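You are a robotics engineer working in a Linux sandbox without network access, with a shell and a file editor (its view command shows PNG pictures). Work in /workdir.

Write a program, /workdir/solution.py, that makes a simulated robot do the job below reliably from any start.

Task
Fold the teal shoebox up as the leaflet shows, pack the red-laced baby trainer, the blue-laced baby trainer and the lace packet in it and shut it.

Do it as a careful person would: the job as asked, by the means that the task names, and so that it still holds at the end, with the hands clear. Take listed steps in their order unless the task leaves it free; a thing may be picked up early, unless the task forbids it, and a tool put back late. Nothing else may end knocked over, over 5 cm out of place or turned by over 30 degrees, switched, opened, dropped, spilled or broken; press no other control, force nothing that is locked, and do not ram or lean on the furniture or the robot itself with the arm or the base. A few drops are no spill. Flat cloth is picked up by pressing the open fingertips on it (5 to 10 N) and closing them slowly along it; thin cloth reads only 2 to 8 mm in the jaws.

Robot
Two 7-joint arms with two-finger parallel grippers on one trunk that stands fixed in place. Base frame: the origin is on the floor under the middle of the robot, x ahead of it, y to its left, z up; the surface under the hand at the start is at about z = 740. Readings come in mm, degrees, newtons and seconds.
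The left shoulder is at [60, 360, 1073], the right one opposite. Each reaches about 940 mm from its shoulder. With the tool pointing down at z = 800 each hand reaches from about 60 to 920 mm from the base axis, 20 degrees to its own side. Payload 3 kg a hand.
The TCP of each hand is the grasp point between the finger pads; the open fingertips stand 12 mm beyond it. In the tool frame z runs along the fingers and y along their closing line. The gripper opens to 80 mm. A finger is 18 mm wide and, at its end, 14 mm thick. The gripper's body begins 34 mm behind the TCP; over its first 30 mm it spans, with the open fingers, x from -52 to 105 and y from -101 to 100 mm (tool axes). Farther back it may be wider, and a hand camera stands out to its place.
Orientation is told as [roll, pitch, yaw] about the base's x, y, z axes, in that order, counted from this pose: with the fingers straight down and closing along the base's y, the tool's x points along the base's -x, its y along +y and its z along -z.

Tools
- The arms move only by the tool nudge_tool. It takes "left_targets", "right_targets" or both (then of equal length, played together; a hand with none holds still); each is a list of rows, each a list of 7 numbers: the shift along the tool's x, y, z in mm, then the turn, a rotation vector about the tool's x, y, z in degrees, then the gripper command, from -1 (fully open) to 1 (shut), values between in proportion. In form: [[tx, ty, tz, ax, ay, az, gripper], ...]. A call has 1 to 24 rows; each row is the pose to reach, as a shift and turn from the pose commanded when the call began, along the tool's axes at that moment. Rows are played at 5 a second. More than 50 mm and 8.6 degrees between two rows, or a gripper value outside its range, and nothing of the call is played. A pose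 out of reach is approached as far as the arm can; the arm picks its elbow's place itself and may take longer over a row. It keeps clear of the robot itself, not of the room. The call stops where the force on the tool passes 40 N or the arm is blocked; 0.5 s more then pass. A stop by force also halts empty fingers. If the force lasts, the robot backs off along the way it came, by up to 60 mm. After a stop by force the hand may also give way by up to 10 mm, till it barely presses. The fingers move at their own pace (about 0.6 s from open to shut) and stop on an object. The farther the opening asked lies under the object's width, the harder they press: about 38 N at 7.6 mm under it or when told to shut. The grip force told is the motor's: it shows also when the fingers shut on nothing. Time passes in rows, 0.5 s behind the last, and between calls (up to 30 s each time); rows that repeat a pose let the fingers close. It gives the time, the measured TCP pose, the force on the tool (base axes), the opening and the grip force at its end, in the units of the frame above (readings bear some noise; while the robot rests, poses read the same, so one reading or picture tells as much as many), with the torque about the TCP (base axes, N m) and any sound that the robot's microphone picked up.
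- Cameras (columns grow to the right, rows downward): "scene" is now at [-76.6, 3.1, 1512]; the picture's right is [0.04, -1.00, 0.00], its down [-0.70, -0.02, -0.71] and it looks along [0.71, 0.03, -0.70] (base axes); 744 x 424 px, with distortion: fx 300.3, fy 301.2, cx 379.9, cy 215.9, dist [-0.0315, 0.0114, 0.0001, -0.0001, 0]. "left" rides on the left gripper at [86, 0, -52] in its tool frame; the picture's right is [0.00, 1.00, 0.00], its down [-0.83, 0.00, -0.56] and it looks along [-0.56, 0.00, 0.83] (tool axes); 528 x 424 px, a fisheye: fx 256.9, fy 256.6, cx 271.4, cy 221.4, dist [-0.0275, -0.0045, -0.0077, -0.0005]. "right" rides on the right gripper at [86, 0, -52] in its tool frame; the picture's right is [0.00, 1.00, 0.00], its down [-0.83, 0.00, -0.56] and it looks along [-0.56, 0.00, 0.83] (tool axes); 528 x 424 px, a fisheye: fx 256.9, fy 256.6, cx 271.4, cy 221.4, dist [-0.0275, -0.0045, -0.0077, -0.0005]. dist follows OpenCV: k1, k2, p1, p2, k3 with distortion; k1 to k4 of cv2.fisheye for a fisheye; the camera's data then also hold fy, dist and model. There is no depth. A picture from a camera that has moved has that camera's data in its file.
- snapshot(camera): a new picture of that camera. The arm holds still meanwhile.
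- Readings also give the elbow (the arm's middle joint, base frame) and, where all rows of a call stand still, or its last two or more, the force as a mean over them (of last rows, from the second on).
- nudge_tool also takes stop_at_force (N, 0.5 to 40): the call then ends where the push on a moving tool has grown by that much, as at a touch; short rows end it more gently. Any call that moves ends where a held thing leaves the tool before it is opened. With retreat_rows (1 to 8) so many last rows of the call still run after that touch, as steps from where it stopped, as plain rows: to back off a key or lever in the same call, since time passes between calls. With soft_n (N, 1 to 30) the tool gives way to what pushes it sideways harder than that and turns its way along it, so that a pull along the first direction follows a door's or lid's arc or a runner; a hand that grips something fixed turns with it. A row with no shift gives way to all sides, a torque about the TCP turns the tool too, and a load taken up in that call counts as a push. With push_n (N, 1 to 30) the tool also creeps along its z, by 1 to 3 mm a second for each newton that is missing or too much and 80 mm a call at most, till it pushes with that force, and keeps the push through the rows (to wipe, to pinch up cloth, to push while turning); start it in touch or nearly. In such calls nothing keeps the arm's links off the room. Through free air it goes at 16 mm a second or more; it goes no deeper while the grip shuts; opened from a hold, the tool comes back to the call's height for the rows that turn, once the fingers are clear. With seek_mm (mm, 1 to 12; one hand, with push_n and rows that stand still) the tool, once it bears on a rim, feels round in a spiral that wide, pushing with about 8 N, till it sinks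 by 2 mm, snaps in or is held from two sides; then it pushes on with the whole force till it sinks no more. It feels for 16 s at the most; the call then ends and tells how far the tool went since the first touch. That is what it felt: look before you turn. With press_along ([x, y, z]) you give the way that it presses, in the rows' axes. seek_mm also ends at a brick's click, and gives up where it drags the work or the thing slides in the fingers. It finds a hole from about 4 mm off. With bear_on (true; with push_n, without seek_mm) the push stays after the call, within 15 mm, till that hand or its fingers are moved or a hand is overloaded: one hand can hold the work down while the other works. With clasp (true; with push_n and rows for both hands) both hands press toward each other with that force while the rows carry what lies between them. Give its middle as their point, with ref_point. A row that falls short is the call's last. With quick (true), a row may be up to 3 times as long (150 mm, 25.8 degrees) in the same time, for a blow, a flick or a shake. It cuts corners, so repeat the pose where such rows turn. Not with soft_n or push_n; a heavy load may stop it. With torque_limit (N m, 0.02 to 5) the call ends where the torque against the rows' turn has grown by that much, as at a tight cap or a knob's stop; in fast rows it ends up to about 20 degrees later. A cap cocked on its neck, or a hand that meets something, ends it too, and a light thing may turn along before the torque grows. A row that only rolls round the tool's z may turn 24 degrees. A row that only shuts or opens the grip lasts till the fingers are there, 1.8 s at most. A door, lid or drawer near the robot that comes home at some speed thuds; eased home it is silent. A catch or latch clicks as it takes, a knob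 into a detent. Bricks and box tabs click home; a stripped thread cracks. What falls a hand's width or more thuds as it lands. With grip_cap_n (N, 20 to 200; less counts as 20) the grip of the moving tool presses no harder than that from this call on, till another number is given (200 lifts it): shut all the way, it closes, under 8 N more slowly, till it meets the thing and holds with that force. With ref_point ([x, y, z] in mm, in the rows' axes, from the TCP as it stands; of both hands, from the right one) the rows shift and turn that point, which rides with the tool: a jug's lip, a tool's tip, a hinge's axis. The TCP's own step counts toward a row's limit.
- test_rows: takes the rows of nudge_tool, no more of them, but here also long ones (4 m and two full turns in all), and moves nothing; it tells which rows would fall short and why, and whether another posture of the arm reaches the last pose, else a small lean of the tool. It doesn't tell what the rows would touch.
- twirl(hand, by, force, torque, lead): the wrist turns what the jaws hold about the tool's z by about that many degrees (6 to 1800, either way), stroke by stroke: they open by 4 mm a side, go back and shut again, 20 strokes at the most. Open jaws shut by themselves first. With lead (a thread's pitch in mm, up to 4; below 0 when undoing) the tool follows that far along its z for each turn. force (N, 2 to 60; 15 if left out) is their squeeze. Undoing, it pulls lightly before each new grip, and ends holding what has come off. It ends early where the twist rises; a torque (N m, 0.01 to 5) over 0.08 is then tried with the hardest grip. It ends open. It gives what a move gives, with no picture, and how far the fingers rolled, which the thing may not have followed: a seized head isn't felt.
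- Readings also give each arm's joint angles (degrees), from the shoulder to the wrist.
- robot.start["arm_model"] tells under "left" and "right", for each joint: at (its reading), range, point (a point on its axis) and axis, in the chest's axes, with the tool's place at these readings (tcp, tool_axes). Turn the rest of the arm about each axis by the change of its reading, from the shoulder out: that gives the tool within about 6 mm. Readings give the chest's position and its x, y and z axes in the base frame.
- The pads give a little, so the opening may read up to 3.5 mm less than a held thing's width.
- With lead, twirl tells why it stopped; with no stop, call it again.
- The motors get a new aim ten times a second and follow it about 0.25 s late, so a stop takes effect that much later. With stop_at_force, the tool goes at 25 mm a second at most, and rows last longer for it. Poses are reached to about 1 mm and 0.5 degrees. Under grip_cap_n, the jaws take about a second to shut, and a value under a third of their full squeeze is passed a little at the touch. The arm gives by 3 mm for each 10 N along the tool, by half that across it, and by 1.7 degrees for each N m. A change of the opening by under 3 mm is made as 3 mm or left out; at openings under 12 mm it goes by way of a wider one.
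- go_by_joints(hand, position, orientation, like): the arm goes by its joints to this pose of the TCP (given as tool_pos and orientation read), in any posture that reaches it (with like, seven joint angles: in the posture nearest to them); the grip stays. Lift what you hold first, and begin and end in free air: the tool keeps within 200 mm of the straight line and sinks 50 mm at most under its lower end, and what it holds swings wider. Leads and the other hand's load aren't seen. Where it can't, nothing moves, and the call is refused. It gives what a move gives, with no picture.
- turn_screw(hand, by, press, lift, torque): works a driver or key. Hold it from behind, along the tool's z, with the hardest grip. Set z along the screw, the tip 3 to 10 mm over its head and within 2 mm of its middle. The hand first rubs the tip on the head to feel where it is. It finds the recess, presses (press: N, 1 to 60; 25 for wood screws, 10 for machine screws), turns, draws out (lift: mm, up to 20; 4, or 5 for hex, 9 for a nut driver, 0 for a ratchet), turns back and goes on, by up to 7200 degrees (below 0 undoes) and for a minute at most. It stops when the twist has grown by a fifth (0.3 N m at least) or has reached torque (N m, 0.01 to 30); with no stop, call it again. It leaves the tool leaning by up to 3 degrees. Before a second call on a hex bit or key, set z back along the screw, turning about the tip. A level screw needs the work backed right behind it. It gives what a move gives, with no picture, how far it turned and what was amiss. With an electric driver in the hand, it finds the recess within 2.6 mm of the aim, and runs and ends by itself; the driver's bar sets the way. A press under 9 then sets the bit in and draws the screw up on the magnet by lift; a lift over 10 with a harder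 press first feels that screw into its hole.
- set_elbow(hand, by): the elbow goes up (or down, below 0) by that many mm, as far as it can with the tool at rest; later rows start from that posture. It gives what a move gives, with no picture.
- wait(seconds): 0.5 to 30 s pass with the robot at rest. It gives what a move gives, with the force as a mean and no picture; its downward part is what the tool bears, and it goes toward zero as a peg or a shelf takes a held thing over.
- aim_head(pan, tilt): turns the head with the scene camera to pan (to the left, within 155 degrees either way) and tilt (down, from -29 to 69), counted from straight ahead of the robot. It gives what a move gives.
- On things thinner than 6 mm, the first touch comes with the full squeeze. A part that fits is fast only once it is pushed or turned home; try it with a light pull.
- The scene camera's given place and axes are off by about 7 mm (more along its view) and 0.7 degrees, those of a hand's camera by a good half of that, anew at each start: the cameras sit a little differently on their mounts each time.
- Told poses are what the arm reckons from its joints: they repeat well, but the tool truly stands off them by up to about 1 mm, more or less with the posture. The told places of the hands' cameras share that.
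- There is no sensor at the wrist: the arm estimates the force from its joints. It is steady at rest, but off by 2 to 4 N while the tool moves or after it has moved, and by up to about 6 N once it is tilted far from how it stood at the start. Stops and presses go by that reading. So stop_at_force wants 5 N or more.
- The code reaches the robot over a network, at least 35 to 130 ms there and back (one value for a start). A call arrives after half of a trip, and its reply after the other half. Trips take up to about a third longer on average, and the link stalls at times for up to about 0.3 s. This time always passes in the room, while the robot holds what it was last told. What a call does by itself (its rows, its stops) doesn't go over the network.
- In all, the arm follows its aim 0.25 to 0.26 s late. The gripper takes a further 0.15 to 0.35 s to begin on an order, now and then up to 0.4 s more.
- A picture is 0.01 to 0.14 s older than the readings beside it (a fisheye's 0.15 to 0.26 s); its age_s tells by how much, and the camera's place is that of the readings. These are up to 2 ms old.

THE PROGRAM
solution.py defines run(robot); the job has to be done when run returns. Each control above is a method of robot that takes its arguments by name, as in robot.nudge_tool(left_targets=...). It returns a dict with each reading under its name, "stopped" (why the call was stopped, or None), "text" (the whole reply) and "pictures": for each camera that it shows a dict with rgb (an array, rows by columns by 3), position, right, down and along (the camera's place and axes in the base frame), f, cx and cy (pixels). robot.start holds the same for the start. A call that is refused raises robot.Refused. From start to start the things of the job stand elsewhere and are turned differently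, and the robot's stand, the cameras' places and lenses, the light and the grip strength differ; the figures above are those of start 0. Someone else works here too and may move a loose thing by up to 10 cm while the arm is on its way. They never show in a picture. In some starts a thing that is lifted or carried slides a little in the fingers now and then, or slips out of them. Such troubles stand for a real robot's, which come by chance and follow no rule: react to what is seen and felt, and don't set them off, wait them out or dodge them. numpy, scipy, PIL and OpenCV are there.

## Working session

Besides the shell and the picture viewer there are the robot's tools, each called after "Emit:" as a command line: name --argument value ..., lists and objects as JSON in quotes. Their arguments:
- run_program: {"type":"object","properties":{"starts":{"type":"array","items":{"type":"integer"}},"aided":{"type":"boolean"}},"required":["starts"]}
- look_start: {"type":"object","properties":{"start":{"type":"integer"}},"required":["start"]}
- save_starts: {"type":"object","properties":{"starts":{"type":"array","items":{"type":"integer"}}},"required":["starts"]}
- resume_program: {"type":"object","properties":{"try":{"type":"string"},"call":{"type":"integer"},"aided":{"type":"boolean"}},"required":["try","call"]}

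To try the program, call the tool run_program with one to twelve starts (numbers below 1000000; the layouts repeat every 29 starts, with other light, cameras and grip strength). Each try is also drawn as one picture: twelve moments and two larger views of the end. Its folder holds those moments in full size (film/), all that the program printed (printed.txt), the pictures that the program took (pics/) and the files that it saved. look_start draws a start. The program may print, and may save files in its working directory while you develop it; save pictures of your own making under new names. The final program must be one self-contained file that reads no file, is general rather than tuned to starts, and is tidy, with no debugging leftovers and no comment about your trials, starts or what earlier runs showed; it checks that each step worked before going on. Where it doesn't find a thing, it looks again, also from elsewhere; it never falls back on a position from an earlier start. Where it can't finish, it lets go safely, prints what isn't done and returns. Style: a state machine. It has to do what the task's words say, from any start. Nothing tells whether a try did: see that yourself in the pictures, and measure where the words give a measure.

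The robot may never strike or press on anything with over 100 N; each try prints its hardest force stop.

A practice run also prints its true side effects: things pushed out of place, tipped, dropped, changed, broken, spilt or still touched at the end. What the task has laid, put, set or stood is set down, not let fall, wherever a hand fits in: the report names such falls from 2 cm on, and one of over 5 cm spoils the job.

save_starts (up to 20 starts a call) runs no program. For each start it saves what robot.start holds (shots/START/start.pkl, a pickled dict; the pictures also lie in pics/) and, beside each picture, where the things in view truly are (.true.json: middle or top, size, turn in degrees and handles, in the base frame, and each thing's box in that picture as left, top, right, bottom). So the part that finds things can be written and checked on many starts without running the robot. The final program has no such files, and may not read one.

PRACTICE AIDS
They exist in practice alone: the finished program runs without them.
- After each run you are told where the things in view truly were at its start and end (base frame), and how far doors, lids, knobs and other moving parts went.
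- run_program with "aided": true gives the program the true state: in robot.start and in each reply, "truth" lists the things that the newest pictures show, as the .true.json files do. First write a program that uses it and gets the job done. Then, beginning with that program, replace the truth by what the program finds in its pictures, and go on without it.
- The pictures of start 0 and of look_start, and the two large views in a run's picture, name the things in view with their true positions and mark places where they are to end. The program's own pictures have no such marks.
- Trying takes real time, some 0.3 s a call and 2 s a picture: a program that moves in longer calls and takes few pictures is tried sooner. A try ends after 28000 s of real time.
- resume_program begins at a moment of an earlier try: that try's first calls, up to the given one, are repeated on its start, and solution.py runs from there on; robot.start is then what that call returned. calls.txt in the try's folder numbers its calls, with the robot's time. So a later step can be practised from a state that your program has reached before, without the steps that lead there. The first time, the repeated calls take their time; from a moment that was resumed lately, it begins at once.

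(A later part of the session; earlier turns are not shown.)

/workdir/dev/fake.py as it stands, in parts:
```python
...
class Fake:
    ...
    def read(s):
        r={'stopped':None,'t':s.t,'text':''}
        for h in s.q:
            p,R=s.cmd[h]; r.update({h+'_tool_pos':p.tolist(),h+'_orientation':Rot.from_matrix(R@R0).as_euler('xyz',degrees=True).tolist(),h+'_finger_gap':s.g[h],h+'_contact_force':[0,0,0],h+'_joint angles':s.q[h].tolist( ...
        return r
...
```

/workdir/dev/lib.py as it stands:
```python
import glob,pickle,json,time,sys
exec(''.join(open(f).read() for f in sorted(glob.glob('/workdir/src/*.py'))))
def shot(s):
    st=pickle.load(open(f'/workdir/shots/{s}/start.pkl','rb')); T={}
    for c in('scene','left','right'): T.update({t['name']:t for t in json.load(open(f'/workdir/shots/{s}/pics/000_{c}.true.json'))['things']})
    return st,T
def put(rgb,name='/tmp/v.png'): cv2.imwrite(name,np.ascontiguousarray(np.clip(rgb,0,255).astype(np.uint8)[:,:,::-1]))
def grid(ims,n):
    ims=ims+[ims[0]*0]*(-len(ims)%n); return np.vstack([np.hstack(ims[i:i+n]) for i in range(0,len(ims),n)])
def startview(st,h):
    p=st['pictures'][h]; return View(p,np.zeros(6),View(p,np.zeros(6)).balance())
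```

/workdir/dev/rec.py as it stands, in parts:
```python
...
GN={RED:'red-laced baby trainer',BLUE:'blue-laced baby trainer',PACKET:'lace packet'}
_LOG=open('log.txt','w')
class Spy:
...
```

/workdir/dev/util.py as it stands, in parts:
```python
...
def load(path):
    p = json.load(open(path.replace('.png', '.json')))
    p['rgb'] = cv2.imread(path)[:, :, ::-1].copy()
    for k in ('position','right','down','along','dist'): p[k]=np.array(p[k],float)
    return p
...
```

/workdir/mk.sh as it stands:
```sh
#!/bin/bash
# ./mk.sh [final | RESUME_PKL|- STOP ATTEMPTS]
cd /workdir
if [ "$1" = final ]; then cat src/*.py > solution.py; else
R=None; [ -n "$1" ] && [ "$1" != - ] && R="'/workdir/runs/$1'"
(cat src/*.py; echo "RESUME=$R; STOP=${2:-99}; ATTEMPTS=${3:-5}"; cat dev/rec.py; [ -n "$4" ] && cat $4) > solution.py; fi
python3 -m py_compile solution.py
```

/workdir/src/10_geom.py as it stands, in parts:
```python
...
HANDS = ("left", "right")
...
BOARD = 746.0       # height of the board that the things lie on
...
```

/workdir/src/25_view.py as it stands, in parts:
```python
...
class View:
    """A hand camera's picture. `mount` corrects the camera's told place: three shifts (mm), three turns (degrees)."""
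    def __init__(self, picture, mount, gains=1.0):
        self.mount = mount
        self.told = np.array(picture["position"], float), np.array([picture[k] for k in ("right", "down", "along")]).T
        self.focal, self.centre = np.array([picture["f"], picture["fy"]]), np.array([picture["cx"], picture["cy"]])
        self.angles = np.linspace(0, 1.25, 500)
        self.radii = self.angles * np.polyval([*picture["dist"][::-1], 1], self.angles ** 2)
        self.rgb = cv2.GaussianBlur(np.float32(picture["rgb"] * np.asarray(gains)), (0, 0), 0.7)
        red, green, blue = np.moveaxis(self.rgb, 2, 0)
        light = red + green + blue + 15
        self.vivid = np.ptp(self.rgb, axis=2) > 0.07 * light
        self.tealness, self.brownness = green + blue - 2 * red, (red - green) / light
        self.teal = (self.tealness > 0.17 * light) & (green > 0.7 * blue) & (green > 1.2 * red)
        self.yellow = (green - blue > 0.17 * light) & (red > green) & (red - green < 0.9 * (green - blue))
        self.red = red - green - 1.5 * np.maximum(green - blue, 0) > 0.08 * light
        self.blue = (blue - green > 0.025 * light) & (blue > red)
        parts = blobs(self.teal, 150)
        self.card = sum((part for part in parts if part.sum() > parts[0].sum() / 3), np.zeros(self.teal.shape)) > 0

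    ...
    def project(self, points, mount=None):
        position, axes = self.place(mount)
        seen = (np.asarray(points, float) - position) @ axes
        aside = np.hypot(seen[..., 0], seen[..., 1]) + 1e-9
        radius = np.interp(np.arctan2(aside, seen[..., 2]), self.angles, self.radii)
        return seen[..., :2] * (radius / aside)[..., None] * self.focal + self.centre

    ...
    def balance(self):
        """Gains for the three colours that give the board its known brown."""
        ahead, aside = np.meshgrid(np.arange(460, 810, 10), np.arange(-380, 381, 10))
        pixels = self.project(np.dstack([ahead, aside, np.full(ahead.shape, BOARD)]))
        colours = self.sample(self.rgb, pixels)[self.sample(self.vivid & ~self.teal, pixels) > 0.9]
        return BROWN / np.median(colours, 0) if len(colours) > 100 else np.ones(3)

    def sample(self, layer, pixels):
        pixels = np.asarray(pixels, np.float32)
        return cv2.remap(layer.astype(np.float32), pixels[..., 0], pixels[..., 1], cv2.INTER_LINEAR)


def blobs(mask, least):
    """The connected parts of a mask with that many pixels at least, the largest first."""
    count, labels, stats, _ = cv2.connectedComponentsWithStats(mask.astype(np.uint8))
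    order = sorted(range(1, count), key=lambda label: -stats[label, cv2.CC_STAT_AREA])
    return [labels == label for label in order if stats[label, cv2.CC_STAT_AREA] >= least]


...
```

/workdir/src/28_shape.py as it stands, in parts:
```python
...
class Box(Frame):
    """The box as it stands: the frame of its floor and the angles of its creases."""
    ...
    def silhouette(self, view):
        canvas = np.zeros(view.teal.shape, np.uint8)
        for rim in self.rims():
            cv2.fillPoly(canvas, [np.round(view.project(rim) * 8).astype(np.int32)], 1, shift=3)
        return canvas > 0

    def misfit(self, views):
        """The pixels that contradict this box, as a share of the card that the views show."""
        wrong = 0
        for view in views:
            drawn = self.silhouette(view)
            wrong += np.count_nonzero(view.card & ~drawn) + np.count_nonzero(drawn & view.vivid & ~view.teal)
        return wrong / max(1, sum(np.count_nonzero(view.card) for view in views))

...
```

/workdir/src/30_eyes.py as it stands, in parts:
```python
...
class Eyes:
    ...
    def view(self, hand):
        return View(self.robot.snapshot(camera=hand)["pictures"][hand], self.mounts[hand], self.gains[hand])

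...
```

Emit:
resume_program --try "064_start5" --call 285 --aided true

```text
start 5: the program ran to its end; ended at 667 s after 94 calls; force stops 0; side effects: none; picture: runs/066_start5/film.png
truly, at the start (base frame, mm): teal shoebox middle [535.0, 25.0, 747.0], turned -90.0 degrees; red-laced baby trainer middle [647.0, 289.0, 766.0], turned 143.0 degrees; teal shoebox inside top [539.0, 25.0, 748.0], turned -90.0 degrees; blue-laced baby trainer middle [664.0, -202.0, 766.0], turned 73.0 degrees; lace packet middle [514.0, -222.0, 755.0], turned -84.0 degrees; teal shoebox right inner wall middle [535.0, -151.0, 747.0], turned to -0.0 degrees (shut 90.0, open 0.0); teal shoebox left back ear middle [618.0, 133.0, 747.0], turned to 0.0 degrees (shut 90.0, open 0.0); teal shoebox left inner wall middle [535.0, 201.0, 747.0], turned to -0.0 degrees (shut 90.0, open 0.0); teal shoebox left wall top middle [535.0, 170.0, 747.0], turned to -0.0 degrees (shut 90.0, open 0.0); teal shoebox right wall top middle [535.0, -120.0, 747.0], turned to -0.0 degrees (shut 90.0, open 0.0); teal shoebox left lid wing middle [705.0, 124.0, 747.0], turned to 0.0 degrees (shut 90.0, open 0.0); teal shoebox left outer wall middle [535.0, 139.0, 747.0], turned to 0.0 degrees (shut 90.0, open 0.0); teal shoebox right outer wall middle [535.0, -89.0, 747.0], turned to 0.0 degrees (shut 90.0, open 0.0); teal shoebox right front ear middle [452.0, -83.0, 747.0], turned to -0.0 degrees (shut 90.0, open 0.0); teal shoebox right back ear middle [618.0, -83.0, 747.0], turned to 0.0 degrees (shut 90.0, open 0.0); teal shoebox back wall middle [620.0, 25.0, 747.0], turned to -0.0 degrees (shut 90.0, open 0.0)
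truly, at the end (base frame, mm): teal shoebox middle [496.0, 34.0, 747.0], turned -89.0 degrees; red-laced baby trainer middle [496.0, 70.0, 768.0], turned -87.0 degrees; teal shoebox inside top [500.0, 34.0, 748.0], turned -89.0 degrees; blue-laced baby trainer middle [497.0, 1.0, 768.0], turned -90.0 degrees; lace packet middle [515.0, -222.0, 755.0], turned -84.0 degrees; teal shoebox left lid wing middle [551.0, 133.0, 861.0], turned to 0.0 degrees (shut 90.0, open 0.0); teal shoebox right lid wing middle [552.0, -65.0, 861.0], turned to 1.4 degrees (shut 90.0, open 0.0); teal shoebox tuck flap middle [547.0, 34.0, 939.0], turned to 4.3 degrees (shut 90.0, open 0.0); teal shoebox right wall top middle [497.0, -50.0, 804.0], turned to 87.6 degrees (shut 90.0, open 0.0); teal shoebox left wall top middle [496.0, 117.0, 804.0], turned to 89.2 degrees (shut 90.0, open 0.0); teal shoebox lid middle [552.0, 34.0, 859.0], turned to 2.3 degrees (shut 90.0, open 0.0); teal shoebox right outer wall middle [497.0, -52.0, 776.0], turned to 89.5 degrees (shut 90.0, open 0.0); teal shoebox left outer wall middle [496.0, 120.0, 776.0], turned to 89.6 degrees (shut 90.0, open 0.0); teal shoebox left inner wall middle [496.0, 115.0, 776.0], turned to 91.2 degrees (shut 90.0, open 0.0); teal shoebox right inner wall middle [497.0, -47.0, 776.0], turned to 91.6 degrees (shut 90.0, open 0.0); teal shoebox back wall middle [553.0, 34.0, 776.0], turned to 89.4 degrees (shut 90.0, open 0.0)
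truly, parts that move: teal shoebox right inner wall turns from 90 (shut) to 0 (open) degrees: -0 at the start, -0 to 91.6 on the way, 91.6 at the end; teal shoebox left back ear turns from 90 (shut) to 0 (open) degrees: 0 at the start, 0 to 89.5 on the way, 89.5 at the end; teal shoebox left inner wall turns from 90 (shut) to 0 (open) degrees: -0 at the start, -0 to 91.2 on the way, 91.2 at the end; teal shoebox left wall top turns from 90 (shut) to 0 (open) degrees: -0 at the start, -0 to 89.2 on the way, 89.2 at the end; teal shoebox right wall top turns from 90 (shut) to 0 (open) degrees: -0 at the start, -0 to 87.6 on the way, 87.6 at the end; teal shoebox left lid wing turns from 90 (shut) to 0 (open) degrees: 0 at the start, 0 to 0 on the way, 0 at the end; teal shoebox left outer wall turns from 90 (shut) to 0 (open) degrees: 0 at the start, 0 to 89.6 on the way, 89.6 at the end; teal shoebox right outer wall turns from 90 (shut) to 0 (open) degrees: 0 at the start, 0 to 89.5 on the way, 89.5 at the end
== 7 pack the red-laced trainer call 286 t527  
  good 292 lace [ 514. -221.] 95 0 m0.5 ('err', [-1.0, -0.6], -1, 0)
  good 292 red- [647. 290.] 142 0 m0.5 ('err', [-1.1, -0.4], -1, 0)
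  good 292 blue [ 665. -201.] 75 0 m0.6 ('err', [-0.9, 0.7], 2, 0)
  good 296 red- [648. 291.] 142 0 m0.6 ('err', [-0.2, 1.0], -1, 0)
  good 298 red- [649. 292.] 142 0 m0.9 ('err', [-0.3, 2.0], -1, 0)
  held 305 mid 20.8 sag -0.1 tilt -1.3 bias [0.0, -12.0] gap 23.7 ('true', [-0.1, 22.0, -8.2], 1)
  held 307 mid 21.2 sag 0.4 tilt -2.8 bias [0.0, -12.0] gap 23.7 ('true', [0.5, 21.9, -8.4], 1)
  held 309 mid 21.3 sag 0.4 tilt -2.9 bias [0.0, -12.0] gap 23.4 ('true', [-0.3, 22.2, -8.0], 1)
  packed ['red-laced trainer'] [('red-', [-36, 1, 22], 2, 0)]
  box 320 [493. -41.] -91.1 ('err', [0.7, -0.0], -0.1) m0.186 back=91/89 lid=1/2 tuck=4/4
== 8 pack the blue-laced trainer call 321 t579  
  good 327 lace [ 514. -221.] 96 0 m0.4 ('err', [-1.1, -0.4], 0, 0)
  good 327 blue [ 665. -201.] 75 0 m0.6 ('err', [-0.7, 0.5], 2, 0)
  good 327 red- [492.  -1.] -95 0 m1.4 ('err', [3.8, 1.2], -7, 0)
  box 336 [497.  35.] -90.2 ('err', [0.8, 0.8], -0.2) m0.188 back=91/89 lid=1/2 tuck=4/4
  good 340 blue [ 665. -202.] 75 0 m0.6 ('err', [-0.2, 1.0], 2, 0)
  good 342 blue [ 665. -202.] 75 0 m0.8 ('err', [-0.2, 1.5], 2, 0)
  held 350 mid 20.5 sag -0.4 tilt -0.7 bias [3.0, -14.0] gap 23.1 ('true', [-1.2, 20.0, -7.7], 1)
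  held 352 mid 20.0 sag -0.5 tilt 0.7 bias [3.0, -14.0] gap 22.9 ('true', [-1.2, 20.7, -7.3], 1)
  held 354 mid 20.1 sag -0.3 tilt 0.5 bias [3.0, -14.0] gap 22.9 ('true', [-1.3, 20.6, -8.0], 1)
  packed ['blue-laced trainer', 'red-laced trainer'] [('red-', [-35, -1, 22], 3, 0), ('blue', [34, 0, 22], 0, 0)]
  TROUBLE at 379 ('l', [-169.0, -0.0, 265.0], [-0.0, 0.0, -2.0], 79.6, [24, -10, -4, 139, -1, 50, -120]) ('r', [171.0, 1.0, 265.0], [-0.0, 1.0, 0.0], 80.0, [30, -5, -3, 134, 0, 51, -113])
Trying to pack the blue-laced trainer: the box is not to be seen in the shape it should have.
Not done: pack the blue-laced trainer; make room between the trainers; pack the lace packet; fold the wings in and shut the lid.
```

```bash
cd /workdir && cat >> dev/lib.py <<'E'
def recs(run): return pickle.load(open(f'/workdir/runs/{run}/rec.pkl','rb'))
def state(run):
    return pickle.load(open(sorted(glob.glob(f'/workdir/runs/{run}/state_*.pkl'),key=lambda p:int(p.split('_')[-1][:-4]))[-1],'rb'))
def rview(r,D):
    p=dict(r['pic']); p['rgb']=cv2.imdecode(p['rgb'],1); h=r['hand']
    return View(p,D['mounts'][h],View(D['first']['pictures'][h],np.zeros(6)).balance())
def overlay(v,b,n=''):
    im=np.clip(v.rgb*1.3,0,255).astype(np.uint8).copy()
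    if b:
        d=b.silhouette(v); im[v.card&~d]=(255,0,255); im[d&v.vivid&~v.teal]=(255,255,0)
    cv2.putText(im,str(n),(5,20),0,0.7,(255,255,255),2); return im
E
python3 - <<'E'
exec(open('dev/lib.py').read())
R=recs('066_start5'); D=state('066_start5')
b=Box(*D['box']); b2=Box((497,35),-90,b.folds)
ims=[]
for r in R:
    if r['n'] in(319,320): ims.append(overlay(rview(r,D),b,r['n']))
k=[r for r in R if r['n']>360]; print([r['n'] for r in k])
for r in k[:2]: ims.append(overlay(rview(r,D),b2,r['n']))
put(grid(ims,2))
E
```

```text
[364, 365, 366, 367, 372, 373, 378, 379]
```

View /tmp/v.png

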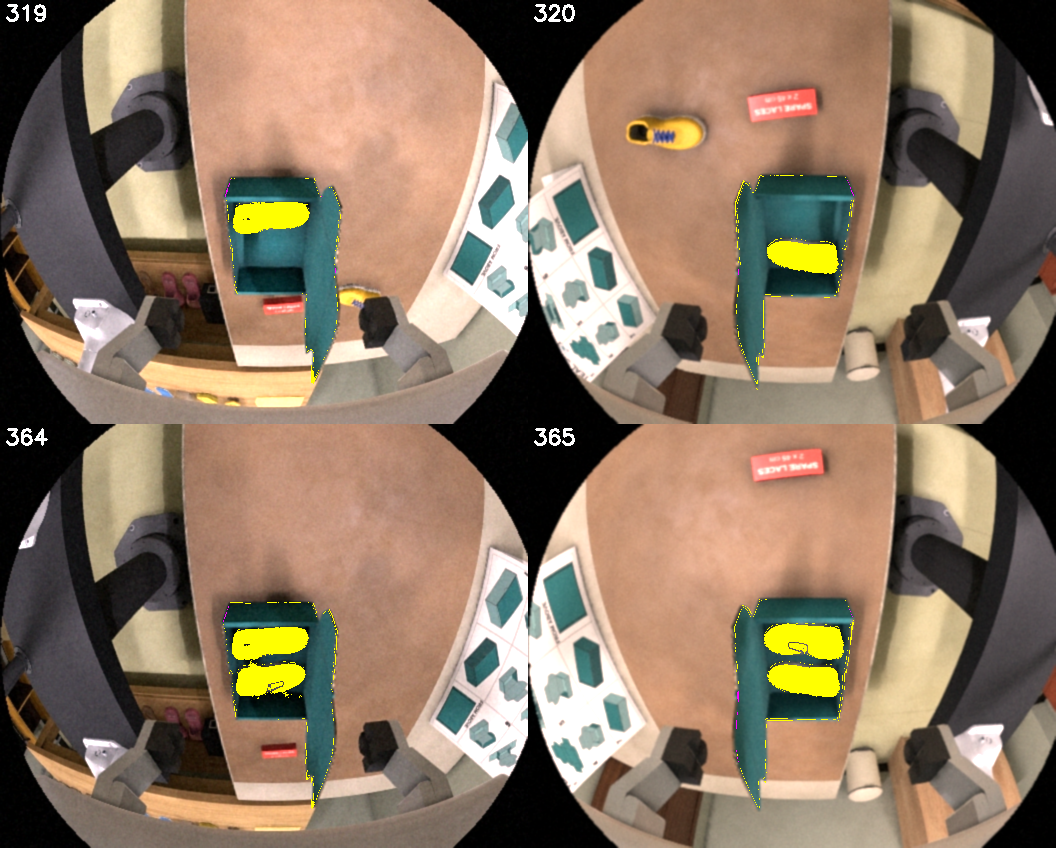

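```bash
cd /workdir && python3 - <<'E'
p='src/25_view.py'; s=open(p).read()
s=s.replace('''        parts = blobs(self.teal, 150)
''','''        self.bare = self.vivid & ~self.teal & (cv2.dilate(np.uint8(self.yellow | self.red | self.blue), np.ones((7, 7))) == 0)
        parts = blobs(self.teal, 150)
''')
open(p,'w').write(s)
p='src/28_shape.py'; s=open(p).read()
s=s.replace("np.count_nonzero(drawn & view.vivid & ~view.teal)","np.count_nonzero(drawn & view.bare)")
open(p,'w').write(s)
E
python3 - <<'E'
exec(open('dev/lib.py').read())
R=recs('066_start5'); D=state('066_start5')
b=Box(*D['box']); b2=Box((497,35),-90,b.folds)
print(b.misfit([rview(r,D) for r in R if r['n'] in(319,320)]), b2.misfit([rview(r,D) for r in R if r['n'] in(364,365)]))
# bare share on board over all starts
for s in range(0,29,2):
    st,T=shot(s); o=[]
    for h in HANDS:
        v=startview(st,h); a,c=np.meshgrid(np.arange(460,810,10),np.arange(-380,381,10)); px=v.project(np.dstack([a,c,np.full(a.shape,BOARD)]))
        m=v.sample(v.vivid&~v.teal,px)>0.9
        o.append(round((v.sample(v.bare,px)[m]>0.5).mean(),2))
    print(s,o,end='; ')
E
cat runs/066_start5/calls.txt | tail -22 | cut -c1-80; ls runs/066_start5/state*
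```

```text
0.025340966492675535 0.03819840364880274
0 [np.float64(0.88), np.float64(0.9)]; 2 [np.float64(0.88), np.float64(0.86)]; 4 [np.float64(0.85), np.float64(0.91)]; 6 [np.float64(0.91), np.float64(0.89)]; 8 [np.float64(0.89), np.float64(0.88)]; 10 [np.float64(0.9), np.float64(0.88)]; 12 [np.float64(0.85), np.float64(0.87)]; 14 [np.float64(0.89), np.float64(0.89)]; 16 [np.float64(0.87), np.float64(0.89)]; 18 [np.float64(0.84), np.float64(0.84)]; 20 [np.float64(0.87), np.float64(0.9)]; 22 [np.float64(0.87), np.float64(0.86)]; 24 [np.float64(0.87), np.float64(0.86)]; 26 [np.float64(0.87), np.float64(0.87)]; 28 [np.float64(0.86), np.float64(0.89)]; 358 641.6 s snapshot
359 643.6 s nudge_tool
360 646.6 s go_by_joints
361 647.4 s nudge_tool
362 649.2 s go_by_joints
363 650.8 s nudge_tool
364 650.9 s snapshot
365 651.1 s snapshot
366 651.6 s snapshot
367 651.7 s snapshot
368 654.3 s go_by_joints
369 655.1 s nudge_tool
370 657.2 s go_by_joints
371 658.0 s nudge_tool
372 658.1 s snapshot
373 658.3 s snapshot
374 662.0 s go_by_joints
375 662.9 s nudge_tool
376 666.3 s go_by_joints
377 667.1 s nudge_tool
378 667.2 s snapshot
379 667.4 s snapshot
runs/066_start5/state_286.pkl
runs/066_start5/state_321.pkl
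```

```bash
cd /workdir && cat > dev/mkstate.py <<'E'
import sys,pickle,numpy as np
src,i,n=sys.argv[1],int(sys.argv[2]),int(sys.argv[3]); D=pickle.load(open('/workdir/runs/'+src,'rb')); D['i']=i; D['n']=n
if len(sys.argv)>4: x,y,a=map(float,sys.argv[4:7]); D['box']=(np.array([x,y,746.]),a,D['box'][2])
pickle.dump(D,open('/workdir/runs/'+src.split('/')[0]+f'/state_{n}.pkl','wb'))
E
python3 dev/mkstate.py 066_start5/state_321.pkl 9 363 496.7 34.5 -89.5; ./mk.sh 066_start5/state_363.pkl 99 1
```

```text
(no output)
```

Emit:
resume_program --try "066_start5" --call 363 --aided true

```text
start 5: the program ran to its end; ended at 796 s after 85 calls; force stops 0; side effects: none; picture: runs/067_start5/film.png
truly, at the start (base frame, mm): teal shoebox middle [535.0, 25.0, 747.0], turned -90.0 degrees; red-laced baby trainer middle [647.0, 289.0, 766.0], turned 143.0 degrees; teal shoebox inside top [539.0, 25.0, 748.0], turned -90.0 degrees; blue-laced baby trainer middle [664.0, -202.0, 766.0], turned 73.0 degrees; lace packet middle [514.0, -222.0, 755.0], turned -84.0 degrees; teal shoebox right inner wall middle [535.0, -151.0, 747.0], turned to -0.0 degrees (shut 90.0, open 0.0); teal shoebox left back ear middle [618.0, 133.0, 747.0], turned to 0.0 degrees (shut 90.0, open 0.0); teal shoebox left inner wall middle [535.0, 201.0, 747.0], turned to -0.0 degrees (shut 90.0, open 0.0); teal shoebox left wall top middle [535.0, 170.0, 747.0], turned to -0.0 degrees (shut 90.0, open 0.0); teal shoebox right wall top middle [535.0, -120.0, 747.0], turned to -0.0 degrees (shut 90.0, open 0.0); teal shoebox left lid wing middle [705.0, 124.0, 747.0], turned to 0.0 degrees (shut 90.0, open 0.0); teal shoebox left outer wall middle [535.0, 139.0, 747.0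], turned to 0.0 degrees (shut 90.0, open 0.0); teal shoebox right outer wall middle [535.0, -89.0, 747.0], turned to 0.0 degrees (shut 90.0, open 0.0); teal shoebox right front ear middle [452.0, -83.0, 747.0], turned to -0.0 degrees (shut 90.0, open 0.0); teal shoebox right back ear middle [618.0, -83.0, 747.0], turned to 0.0 degrees (shut 90.0, open 0.0); teal shoebox back wall middle [620.0, 25.0, 747.0], turned to -0.0 degrees (shut 90.0, open 0.0)
truly, at the end (base frame, mm): teal shoebox right wall top middle [501.0, -56.0, 804.0], turned to 87.6 degrees (shut 90.0, open 0.0); teal shoebox left wall top middle [493.0, 112.0, 804.0], turned to 89.1 degrees (shut 90.0, open 0.0); teal shoebox right lid wing middle [500.0, -49.0, 781.0], turned to 92.3 degrees (shut 90.0, open 0.0); teal shoebox left lid wing middle [493.0, 104.0, 781.0], turned to 92.9 degrees (shut 90.0, open 0.0); teal shoebox right outer wall middle [501.0, -58.0, 776.0], turned to 89.5 degrees (shut 90.0, open 0.0); teal shoebox left outer wall middle [493.0, 114.0, 776.0], turned to 89.6 degrees (shut 90.0, open 0.0); teal shoebox right inner wall middle [501.0, -53.0, 776.0], turned to 91.6 degrees (shut 90.0, open 0.0); teal shoebox left inner wall middle [493.0, 109.0, 776.0], turned to 91.1 degrees (shut 90.0, open 0.0); teal shoebox lid middle [497.0, 28.0, 802.0], turned to 91.4 degrees (shut 90.0, open 0.0); teal shoebox front wall middle [441.0, 25.0, 775.0], turned to 89.4 degrees (shut 90.0, open 0.0); packing kit board middle [611.0, 25.0, 743.0], turned -90.0 degrees
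truly, parts that move: teal shoebox right inner wall turns from 90 (shut) to 0 (open) degrees: -0 at the start, -0 to 91.6 on the way, 91.6 at the end; teal shoebox left back ear turns from 90 (shut) to 0 (open) degrees: 0 at the start, 0 to 89.5 on the way, 89.5 at the end; teal shoebox left inner wall turns from 90 (shut) to 0 (open) degrees: -0 at the start, -0 to 91.2 on the way, 91.1 at the end; teal shoebox left wall top turns from 90 (shut) to 0 (open) degrees: -0 at the start, -0 to 89.2 on the way, 89.1 at the end; teal shoebox right wall top turns from 90 (shut) to 0 (open) degrees: -0 at the start, -0 to 87.6 on the way, 87.6 at the end; teal shoebox left lid wing turns from 90 (shut) to 0 (open) degrees: 0 at the start, 0 to 172 on the way, 92.9 at the end; teal shoebox left outer wall turns from 90 (shut) to 0 (open) degrees: 0 at the start, 0 to 89.6 on the way, 89.6 at the end; teal shoebox right outer wall turns from 90 (shut) to 0 (open) degrees: 0 at the start, 0 to 89.5 on the way, 89.5 at the end
== 9 make room between the trainers call 364 t652  
  box 376 [497.  35.] -89.8 ('err', [0.4, 0.0], 0.2) m0.036 back=91/89 lid=1/2 tuck=4/4
== 10 pack the lace packet call 377 t678  
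  good 383 lace [ 515. -221.] 96 0 m0.4 ('err', [-0.9, -0.4], 0, 0)
  good 383 blue [498. -20.] -81 0 m1.7 ('err', [-3.2, 0.1], 5, 0)
  good 383 red- [497.  91.] -94 0 m1.8 ('err', [5.2, 1.5], -5, 0)
  good 387 lace [ 515. -221.] -84 0 m0.4 ('err', [0.7, 0.2], 0, 0)
  good 389 lace [ 515. -221.] 96 0 m0.3 ('err', [-1.1, 0.0], 0, 0)
  held 395 mid 20.2 sag 1.5 tilt -1.1 bias [-1.0, -1.0] gap 28.9 ('true', [0.2, 20.0, -11.4], 0)
  held 397 mid 19.8 sag 0.9 tilt 1.0 bias [-1.0, -1.0] gap 28.9 ('true', [0.4, 21.0, -11.7], 0)
  held 399 mid 19.9 sag 0.8 tilt 0.7 bias [-1.0, -1.0] gap 28.9 ('true', [-0.2, 20.4, -11.7], 0)
  packed ['blue-laced trainer', 'red-laced trainer', 'lace packet'] [('red-', [-51, 1, 22], 1, 0), ('blue', [52, 0, 22], 4, 0), ('lace', [0, 3, 11], 0, 0)]
  box 410 [498.  35.] -89.8 ('err', [0.7, 0.2], 0.2) m0.042 back=91/89 lid=1/2 tuck=4/4
== 11 fold the wings in and shut the lid call 411 t722  
  box 430 [502.  30.] -87.4 ('err', [1.2, 0.8], -0.4) m0.045 back=92/90 lid=-2/0 tuck=4/2 Lwing=167/172 Rwing=92/92
  box 448 [498.  29.] -87.5 ('err', [0.7, 0.6], -0.5) m0.018 back=92/91 lid=88/91
The box is folded, packed and shut.
```

View /workdir/runs/067_start5/film.png

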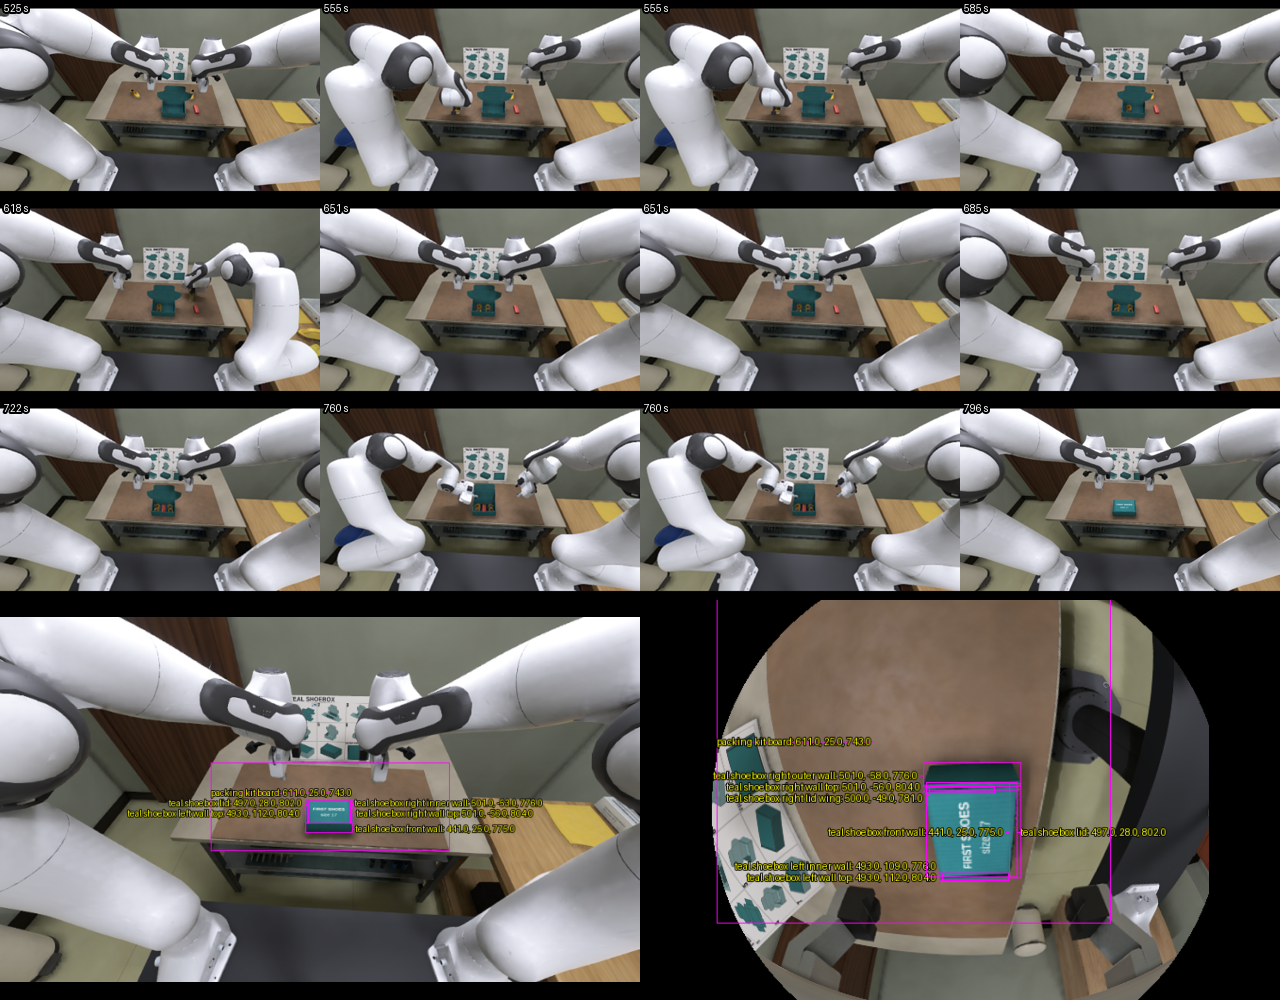

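```bash
cd /workdir; cp -r src src_067; ./mk.sh - 99 3
```

```text
(no output)
```

```bash
cd /workdir && python3 - <<'E'
p='dev/rec.py'; s=open(p).read()
s=s.replace("_LOG=open('log.txt','w')","""_LOG=open('log.txt','w'); _DEV=open('dev.txt','w')
import builtins
def print(*a):
    builtins.print(*a,file=_DEV,flush=True)
    if not str(a[0]).startswith((' ','==')): builtins.print(*a)""")
open(p,'w').write(s)
E
./mk.sh - 99 3
```

```text
(no output)
```

Emit:
run_program --starts '[0,2,3,22]' --aided true

```text
start 0: the program ran to its end; ended at 857 s after 514 calls; force stops 0; side effects: none; picture: runs/068_start0/film.png
truly, at the start (base frame, mm): teal shoebox middle [587.0, 45.0, 747.0], turned -89.0 degrees; red-laced baby trainer middle [775.0, 321.0, 766.0], turned -49.0 degrees; teal shoebox inside top [591.0, 45.0, 748.0], turned -89.0 degrees; blue-laced baby trainer middle [774.0, -246.0, 766.0], turned 23.0 degrees; lace packet middle [658.0, -275.0, 755.0], turned 89.0 degrees; teal shoebox right inner wall middle [590.0, -130.0, 747.0], turned to -0.0 degrees (shut 90.0, open 0.0); teal shoebox left back ear middle [669.0, 155.0, 747.0], turned to 0.0 degrees (shut 90.0, open 0.0); teal shoebox left wall top middle [585.0, 191.0, 747.0], turned to -0.0 degrees (shut 90.0, open 0.0); teal shoebox left inner wall middle [585.0, 221.0, 747.0], turned to -0.0 degrees (shut 90.0, open 0.0); teal shoebox left outer wall middle [586.0, 160.0, 747.0], turned to 0.0 degrees (shut 90.0, open 0.0); teal shoebox right wall top middle [590.0, -100.0, 747.0], turned to -0.0 degrees (shut 90.0, open 0.0); teal shoebox right front ear middle [506.0, -64.0, 747.0], turned to -0.0 degrees (shut 90.0, open 0.0); teal shoebox left lid wing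 middle [755.0, 147.0, 747.0], turned to 0.0 degrees (shut 90.0, open 0.0); teal shoebox right outer wall middle [589.0, -69.0, 747.0], turned to 0.0 degrees (shut 90.0, open 0.0); teal shoebox left front ear middle [503.0, 152.0, 747.0], turned to -0.0 degrees (shut 90.0, open 0.0); teal shoebox back wall middle [672.0, 47.0, 747.0], turned to -0.0 degrees (shut 90.0, open 0.0)
truly, at the end (base frame, mm): teal shoebox right wall top middle [559.0, -88.0, 804.0], turned to 86.4 degrees (shut 90.0, open 0.0); teal shoebox left wall top middle [548.0, 80.0, 804.0], turned to 88.3 degrees (shut 90.0, open 0.0); teal shoebox right lid wing middle [558.0, -81.0, 781.0], turned to 91.0 degrees (shut 90.0, open 0.0); teal shoebox left lid wing middle [548.0, 72.0, 781.0], turned to 93.4 degrees (shut 90.0, open 0.0); teal shoebox left outer wall middle [548.0, 82.0, 776.0], turned to 89.6 degrees (shut 90.0, open 0.0); teal shoebox right outer wall middle [559.0, -90.0, 776.0], turned to 89.5 degrees (shut 90.0, open 0.0); teal shoebox left inner wall middle [548.0, 77.0, 776.0], turned to 92.0 degrees (shut 90.0, open 0.0); teal shoebox right inner wall middle [558.0, -85.0, 776.0], turned to 92.9 degrees (shut 90.0, open 0.0); teal shoebox lid middle [553.0, -4.0, 802.0], turned to 91.3 degrees (shut 90.0, open 0.0); teal shoebox back wall middle [609.0, 0.0, 776.0], turned to 90.9 degrees (shut 90.0, open 0.0); teal shoebox front wall middle [497.0, -8.0, 775.0], turned to 89.4 degrees (shut 90.0, open 0.0); packing kit board middle [663.0, 47.0, 743.0], turned -89.0 degrees
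truly, parts that move: teal shoebox right inner wall turns from 90 (shut) to 0 (open) degrees: -0 at the start, -0 to 99.9 on the way, 92.9 at the end; teal shoebox left back ear turns from 90 (shut) to 0 (open) degrees: 0 at the start, -29.8 to 163.8 on the way, 89.5 at the end; teal shoebox left wall top turns from 90 (shut) to 0 (open) degrees: -0 at the start, -0.1 to 103.5 on the way, 88.3 at the end; teal shoebox left inner wall turns from 90 (shut) to 0 (open) degrees: -0 at the start, -0 to 104.9 on the way, 92 at the end; teal shoebox left outer wall turns from 90 (shut) to 0 (open) degrees: 0 at the start, -4.7 to 90.5 on the way, 89.6 at the end; teal shoebox right wall top turns from 90 (shut) to 0 (open) degrees: -0 at the start, -0.1 to 92.8 on the way, 86.4 at the end; teal shoebox right front ear turns from 90 (shut) to 0 (open) degrees: -0 at the start, -0 to 172 on the way, 89.5 at the end; teal shoebox left lid wing turns from 90 (shut) to 0 (open) degrees: 0 at the start, -0.3 to 172 on the way, 93.4 at the end
Trying to pack the red-laced trainer: the red-laced trainer is not in the box.
Trying to pack the red-laced trainer: the red-laced trainer is no longer where it was.
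The box is folded, packed and shut.

start 2: the program ran to its end; ended at 900 s after 525 calls; force stops 1, the hardest at 40 N; side effects: none; picture: runs/068_start2/film.png
truly, at the start (base frame, mm): teal shoebox middle [637.0, -75.0, 747.0], turned 47.0 degrees; red-laced baby trainer middle [750.0, 226.0, 766.0], turned -160.0 degrees; teal shoebox inside top [634.0, -72.0, 748.0], turned 47.0 degrees; blue-laced baby trainer middle [749.0, -272.0, 766.0], turned 107.0 degrees; lace packet middle [470.0, -310.0, 755.0], turned 5.0 degrees; teal shoebox left inner wall middle [516.0, -202.0, 747.0], turned to -0.0 degrees (shut 90.0, open 0.0); teal shoebox left wall top middle [537.0, -180.0, 747.0], turned to -0.0 degrees (shut 90.0, open 0.0); teal shoebox left front ear middle [623.0, -210.0, 747.0], turned to -0.0 degrees (shut 90.0, open 0.0); teal shoebox left outer wall middle [558.0, -158.0, 747.0], turned to 0.0 degrees (shut 90.0, open 0.0); teal shoebox left back ear middle [503.0, -96.0, 747.0], turned to 0.0 degrees (shut 90.0, open 0.0); teal shoebox right lid wing middle [582.0, 113.0, 747.0], turned to 0.0 degrees (shut 90.0, open 0.0); teal shoebox tuck flap middle [457.0, 96.0, 747.0], turned to 0.0 degrees (shut 90.0, open 0.0); teal shoebox lid middle [515.0, 41.0, 747.0], turned to 0.0 degrees (shut 90.0, open 0.0); teal shoebox front wall middle [698.0, -133.0, 747.0], turned to 0.0 degrees (shut 90.0, open 0.0); teal shoebox back wall middle [576.0, -17.0, 747.0], turned to -0.0 degrees (shut 90.0, open 0.0); teal shoebox right back ear middle [651.0, 60.0, 747.0], turned to 0.0 degrees (shut 90.0, open 0.0)
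truly, at the end (base frame, mm): teal shoebox middle [611.0, 206.0, 747.0], turned -88.0 degrees; red-laced baby trainer middle [607.0, 255.0, 768.0], turned -91.0 degrees; teal shoebox inside top [615.0, 207.0, 748.0], turned -88.0 degrees; blue-laced baby trainer middle [611.0, 152.0, 768.0], turned -92.0 degrees; lace packet middle [614.0, 201.0, 757.0], turned 92.0 degrees; teal shoebox tuck flap middle [585.0, 206.0, 895.0], turned to 63.4 degrees (shut 90.0, open 0.0); teal shoebox right lid wing middle [622.0, 130.0, 841.0], turned to 92.6 degrees (shut 90.0, open 0.0); teal shoebox lid middle [639.0, 207.0, 851.0], turned to 31.9 degrees (shut 90.0, open 0.0); teal shoebox right wall top middle [614.0, 123.0, 804.0], turned to 88.4 degrees (shut 90.0, open 0.0); teal shoebox left lid wing middle [618.0, 279.0, 841.0], turned to 103.1 degrees (shut 90.0, open 0.0); teal shoebox right outer wall middle [614.0, 120.0, 776.0], turned to 89.5 degrees (shut 90.0, open 0.0); teal shoebox back wall middle [667.0, 208.0, 776.0], turned to 89.7 degrees (shut 90.0, open 0.0); teal shoebox front wall middle [555.0, 204.0, 775.0], turned to 89.4 degrees (shut 90.0, open 0.0); teal shoebox left wall top middle [608.0, 290.0, 804.0], turned to 88.7 degrees (shut 90.0, open 0.0); teal shoebox left inner wall middle [609.0, 288.0, 776.0], turned to 91.5 degrees (shut 90.0, open 0.0); teal shoebox left outer wall middle [608.0, 292.0, 776.0], turned to 89.6 degrees (shut 90.0, open 0.0)
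truly, parts that move: teal shoebox left inner wall turns from 90 (shut) to 0 (open) degrees: -0 at the start, -0 to 106.8 on the way, 91.5 at the end; teal shoebox left wall top turns from 90 (shut) to 0 (open) degrees: -0 at the start, -0.1 to 103.8 on the way, 88.7 at the end; teal shoebox left front ear turns from 90 (shut) to 0 (open) degrees: -0 at the start, -0 to 172 on the way, 89.5 at the end; teal shoebox left outer wall turns from 90 (shut) to 0 (open) degrees: 0 at the start, -3.2 to 90.4 on the way, 89.6 at the end; teal shoebox left back ear turns from 90 (shut) to 0 (open) degrees: 0 at the start, -35.8 to 164.6 on the way, 89.5 at the end; teal shoebox right lid wing turns from 90 (shut) to 0 (open) degrees: 0 at the start, 0 to 172 on the way, 92.6 at the end; teal shoebox tuck flap turns from 90 (shut) to 0 (open) degrees: 0 at the start, -0.2 to 109.1 on the way, 63.4 at the end; teal shoebox lid turns from 90 (shut) to 0 (open) degrees: 0 at the start, -1.2 to 69.3 on the way, 31.9 at the end
A push on the wall ends early: the arm was stopped: stopped in row 1 (left hand): the force on the tool passed its limit at 40 N (the readings are from after the stop); the commanded pose is now the measured one.
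Trying to pack the lace packet: the thing has slipped out of the fingers.
Trying to fold the wings in and shut the lid: the crease 'lid' is not folded far enough.
Trying to fold the wings in and shut the lid: the tuck is not between the fingers.
Trying to fold the wings in and shut the lid: the tuck is not between the fingers.
Not done: fold the wings in and shut the lid.

start 3: the program ran to its end; ended at 692 s after 409 calls; force stops 0; side effects: none; picture: runs/068_start3/film.png
truly, at the start (base frame, mm): teal shoebox middle [680.0, -37.0, 747.0], turned 41.0 degrees; red-laced baby trainer middle [777.0, 185.0, 766.0], turned -89.0 degrees; teal shoebox inside top [677.0, -34.0, 748.0], turned 41.0 degrees; blue-laced baby trainer middle [790.0, -276.0, 766.0], turned -108.0 degrees; lace packet middle [542.0, -349.0, 755.0], turned 110.0 degrees; teal shoebox tuck flap middle [518.0, 151.0, 747.0], turned to 0.0 degrees (shut 90.0, open 0.0); teal shoebox lid middle [571.0, 90.0, 747.0], turned to 0.0 degrees (shut 90.0, open 0.0); teal shoebox left lid wing middle [494.0, 27.0, 747.0], turned to 0.0 degrees (shut 90.0, open 0.0); teal shoebox right lid wing middle [644.0, 156.0, 747.0], turned to 0.0 degrees (shut 90.0, open 0.0); teal shoebox back wall middle [625.0, 27.0, 747.0], turned to -0.0 degrees (shut 90.0, open 0.0); teal shoebox left front ear middle [652.0, -170.0, 747.0], turned to -0.0 degrees (shut 90.0, open 0.0); teal shoebox left back ear middle [544.0, -45.0, 747.0], turned to 0.0 degrees (shut 90.0, open 0.0); teal shoebox left inner wall middle [547.0, -152.0, 747.0], turned to -0.0 degrees (shut 90.0, open 0.0); teal shoebox right back ear middle [708.0, 96.0, 747.0], turned to 0.0 degrees (shut 90.0, open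 0.0); packing kit board middle [664.0, 4.0, 743.0], turned -90.0 degrees; teal shoebox left wall top middle [570.0, -132.0, 747.0], turned to -0.0 degrees (shut 90.0, open 0.0)
truly, at the end (base frame, mm): teal shoebox left wall top middle [547.0, 47.0, 804.0], turned to 87.7 degrees (shut 90.0, open 0.0); teal shoebox right wall top middle [553.0, -120.0, 804.0], turned to 88.2 degrees (shut 90.0, open 0.0); teal shoebox left lid wing middle [546.0, 38.0, 781.0], turned to 96.5 degrees (shut 90.0, open 0.0); teal shoebox right lid wing middle [552.0, -114.0, 781.0], turned to 90.3 degrees (shut 90.0, open 0.0); teal shoebox left outer wall middle [547.0, 49.0, 776.0], turned to 89.5 degrees (shut 90.0, open 0.0); teal shoebox left inner wall middle [547.0, 44.0, 776.0], turned to 91.7 degrees (shut 90.0, open 0.0); teal shoebox right outer wall middle [554.0, -123.0, 776.0], turned to 89.5 degrees (shut 90.0, open 0.0); teal shoebox right inner wall middle [553.0, -117.0, 776.0], turned to 91.2 degrees (shut 90.0, open 0.0); teal shoebox lid middle [550.0, -37.0, 802.0], turned to 91.3 degrees (shut 90.0, open 0.0); teal shoebox front wall middle [494.0, -39.0, 775.0], turned to 89.4 degrees (shut 90.0, open 0.0); packing kit board middle [665.0, 4.0, 743.0], turned -90.0 degrees
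truly, parts that move: teal shoebox tuck flap turns from 90 (shut) to 0 (open) degrees: 0 at the start, -1.8 to 112.7 on the way, 88 at the end; teal shoebox lid turns from 90 (shut) to 0 (open) degrees: 0 at the start, 0 to 91.5 on the way, 91.3 at the end; teal shoebox left lid wing turns from 90 (shut) to 0 (open) degrees: 0 at the start, 0 to 172 on the way, 96.5 at the end; teal shoebox right lid wing turns from 90 (shut) to 0 (open) degrees: 0 at the start, 0 to 172 on the way, 90.3 at the end; teal shoebox back wall turns from 90 (shut) to 0 (open) degrees: -0 at the start, -0.1 to 155.9 on the way, 90.7 at the end; teal shoebox left front ear turns from 90 (shut) to 0 (open) degrees: -0 at the start, -0 to 172 on the way, 89.5 at the end; teal shoebox left back ear turns from 90 (shut) to 0 (open) degrees: 0 at the start, -35.2 to 161.8 on the way, 89.5 at the end; teal shoebox left inner wall turns from 90 (shut) to 0 (open) degrees: -0 at the start, -0 to 96.8 on the way, 91.7 at the end
The box is folded, packed and shut.

start 22: the program ran to its end; ended at 760 s after 451 calls; force stops 1, the hardest at 40 N; side effects: none; picture: runs/068_start22/film.png
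truly, at the start (base frame, mm): teal shoebox middle [500.0, 8.0, 747.0], turned -90.0 degrees; red-laced baby trainer middle [677.0, 228.0, 766.0], turned -133.0 degrees; teal shoebox inside top [504.0, 8.0, 748.0], turned -90.0 degrees; blue-laced baby trainer middle [695.0, -265.0, 766.0], turned 123.0 degrees; lace packet middle [460.0, -289.0, 755.0], turned 123.0 degrees; teal shoebox right inner wall middle [501.0, -168.0, 747.0], turned to -0.0 degrees (shut 90.0, open 0.0); teal shoebox right wall top middle [501.0, -138.0, 747.0], turned to -0.0 degrees (shut 90.0, open 0.0); teal shoebox right outer wall middle [501.0, -107.0, 747.0], turned to 0.0 degrees (shut 90.0, open 0.0); teal shoebox right front ear middle [418.0, -101.0, 747.0], turned to -0.0 degrees (shut 90.0, open 0.0); teal shoebox right back ear middle [583.0, -100.0, 747.0], turned to 0.0 degrees (shut 90.0, open 0.0); teal shoebox left inner wall middle [500.0, 183.0, 747.0], turned to -0.0 degrees (shut 90.0, open 0.0); teal shoebox left back ear middle [583.0, 116.0, 747.0], turned to 0.0 degrees (shut 90.0, open 0.0); teal shoebox left wall top middle [500.0, 153.0, 747.0], turned to -0.0 degrees (shut 90.0, open 0.0); teal shoebox left lid wing middle [670.0, 107.0, 747.0], turned to 0.0 degrees (shut 90.0, open 0.0); teal shoebox right lid wing middle [670.0, -91.0, 747.0], turned to 0.0 degrees (shut 90.0, open 0.0); teal shoebox left outer wall middle [500.0, 122.0, 747.0], turned to 0.0 degrees (shut 90.0, open 0.0)
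truly, at the end (base frame, mm): teal shoebox right wall top middle [502.0, -93.0, 804.0], turned to 88.5 degrees (shut 90.0, open 0.0); teal shoebox left wall top middle [493.0, 74.0, 804.0], turned to 88.3 degrees (shut 90.0, open 0.0); teal shoebox right lid wing middle [501.0, -86.0, 781.0], turned to 93.0 degrees (shut 90.0, open 0.0); teal shoebox left lid wing middle [492.0, 67.0, 781.0], turned to 91.5 degrees (shut 90.0, open 0.0); teal shoebox right outer wall middle [502.0, -95.0, 776.0], turned to 89.5 degrees (shut 90.0, open 0.0); teal shoebox right inner wall middle [502.0, -90.0, 776.0], turned to 90.8 degrees (shut 90.0, open 0.0); teal shoebox left outer wall middle [493.0, 76.0, 776.0], turned to 89.6 degrees (shut 90.0, open 0.0); teal shoebox left inner wall middle [493.0, 72.0, 776.0], turned to 92.0 degrees (shut 90.0, open 0.0); teal shoebox lid middle [498.0, -10.0, 802.0], turned to 91.2 degrees (shut 90.0, open 0.0); teal shoebox front wall middle [441.0, -13.0, 775.0], turned to 89.4 degrees (shut 90.0, open 0.0); packing kit board middle [607.0, -12.0, 743.0], turned -90.0 degrees
truly, parts that move: teal shoebox right inner wall turns from 90 (shut) to 0 (open) degrees: -0 at the start, -0 to 106.8 on the way, 90.8 at the end; teal shoebox right wall top turns from 90 (shut) to 0 (open) degrees: -0 at the start, -0.1 to 92 on the way, 88.5 at the end; teal shoebox right outer wall turns from 90 (shut) to 0 (open) degrees: 0 at the start, -2.4 to 90.6 on the way, 89.5 at the end; teal shoebox right front ear turns from 90 (shut) to 0 (open) degrees: -0 at the start, -0 to 172 on the way, 89.5 at the end; teal shoebox right back ear turns from 90 (shut) to 0 (open) degrees: 0 at the start, -29.8 to 163.9 on the way, 89.5 at the end; teal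 shoebox left inner wall turns from 90 (shut) to 0 (open) degrees: -0 at the start, -0 to 103.9 on the way, 92 at the end; teal shoebox left back ear turns from 90 (shut) to 0 (open) degrees: 0 at the start, -29.8 to 162.4 on the way, 89.5 at the end; teal shoebox left wall top turns from 90 (shut) to 0 (open) degrees: -0 at the start, -0.1 to 103.7 on the way, 88.3 at the end
A stroke ends early: the arm was stopped: stopped in row 2 (right hand): the force on the tool passed its limit at 40 N (the readings are from after the stop); the commanded pose is now the measured one.
The box is folded, packed and shut.
```

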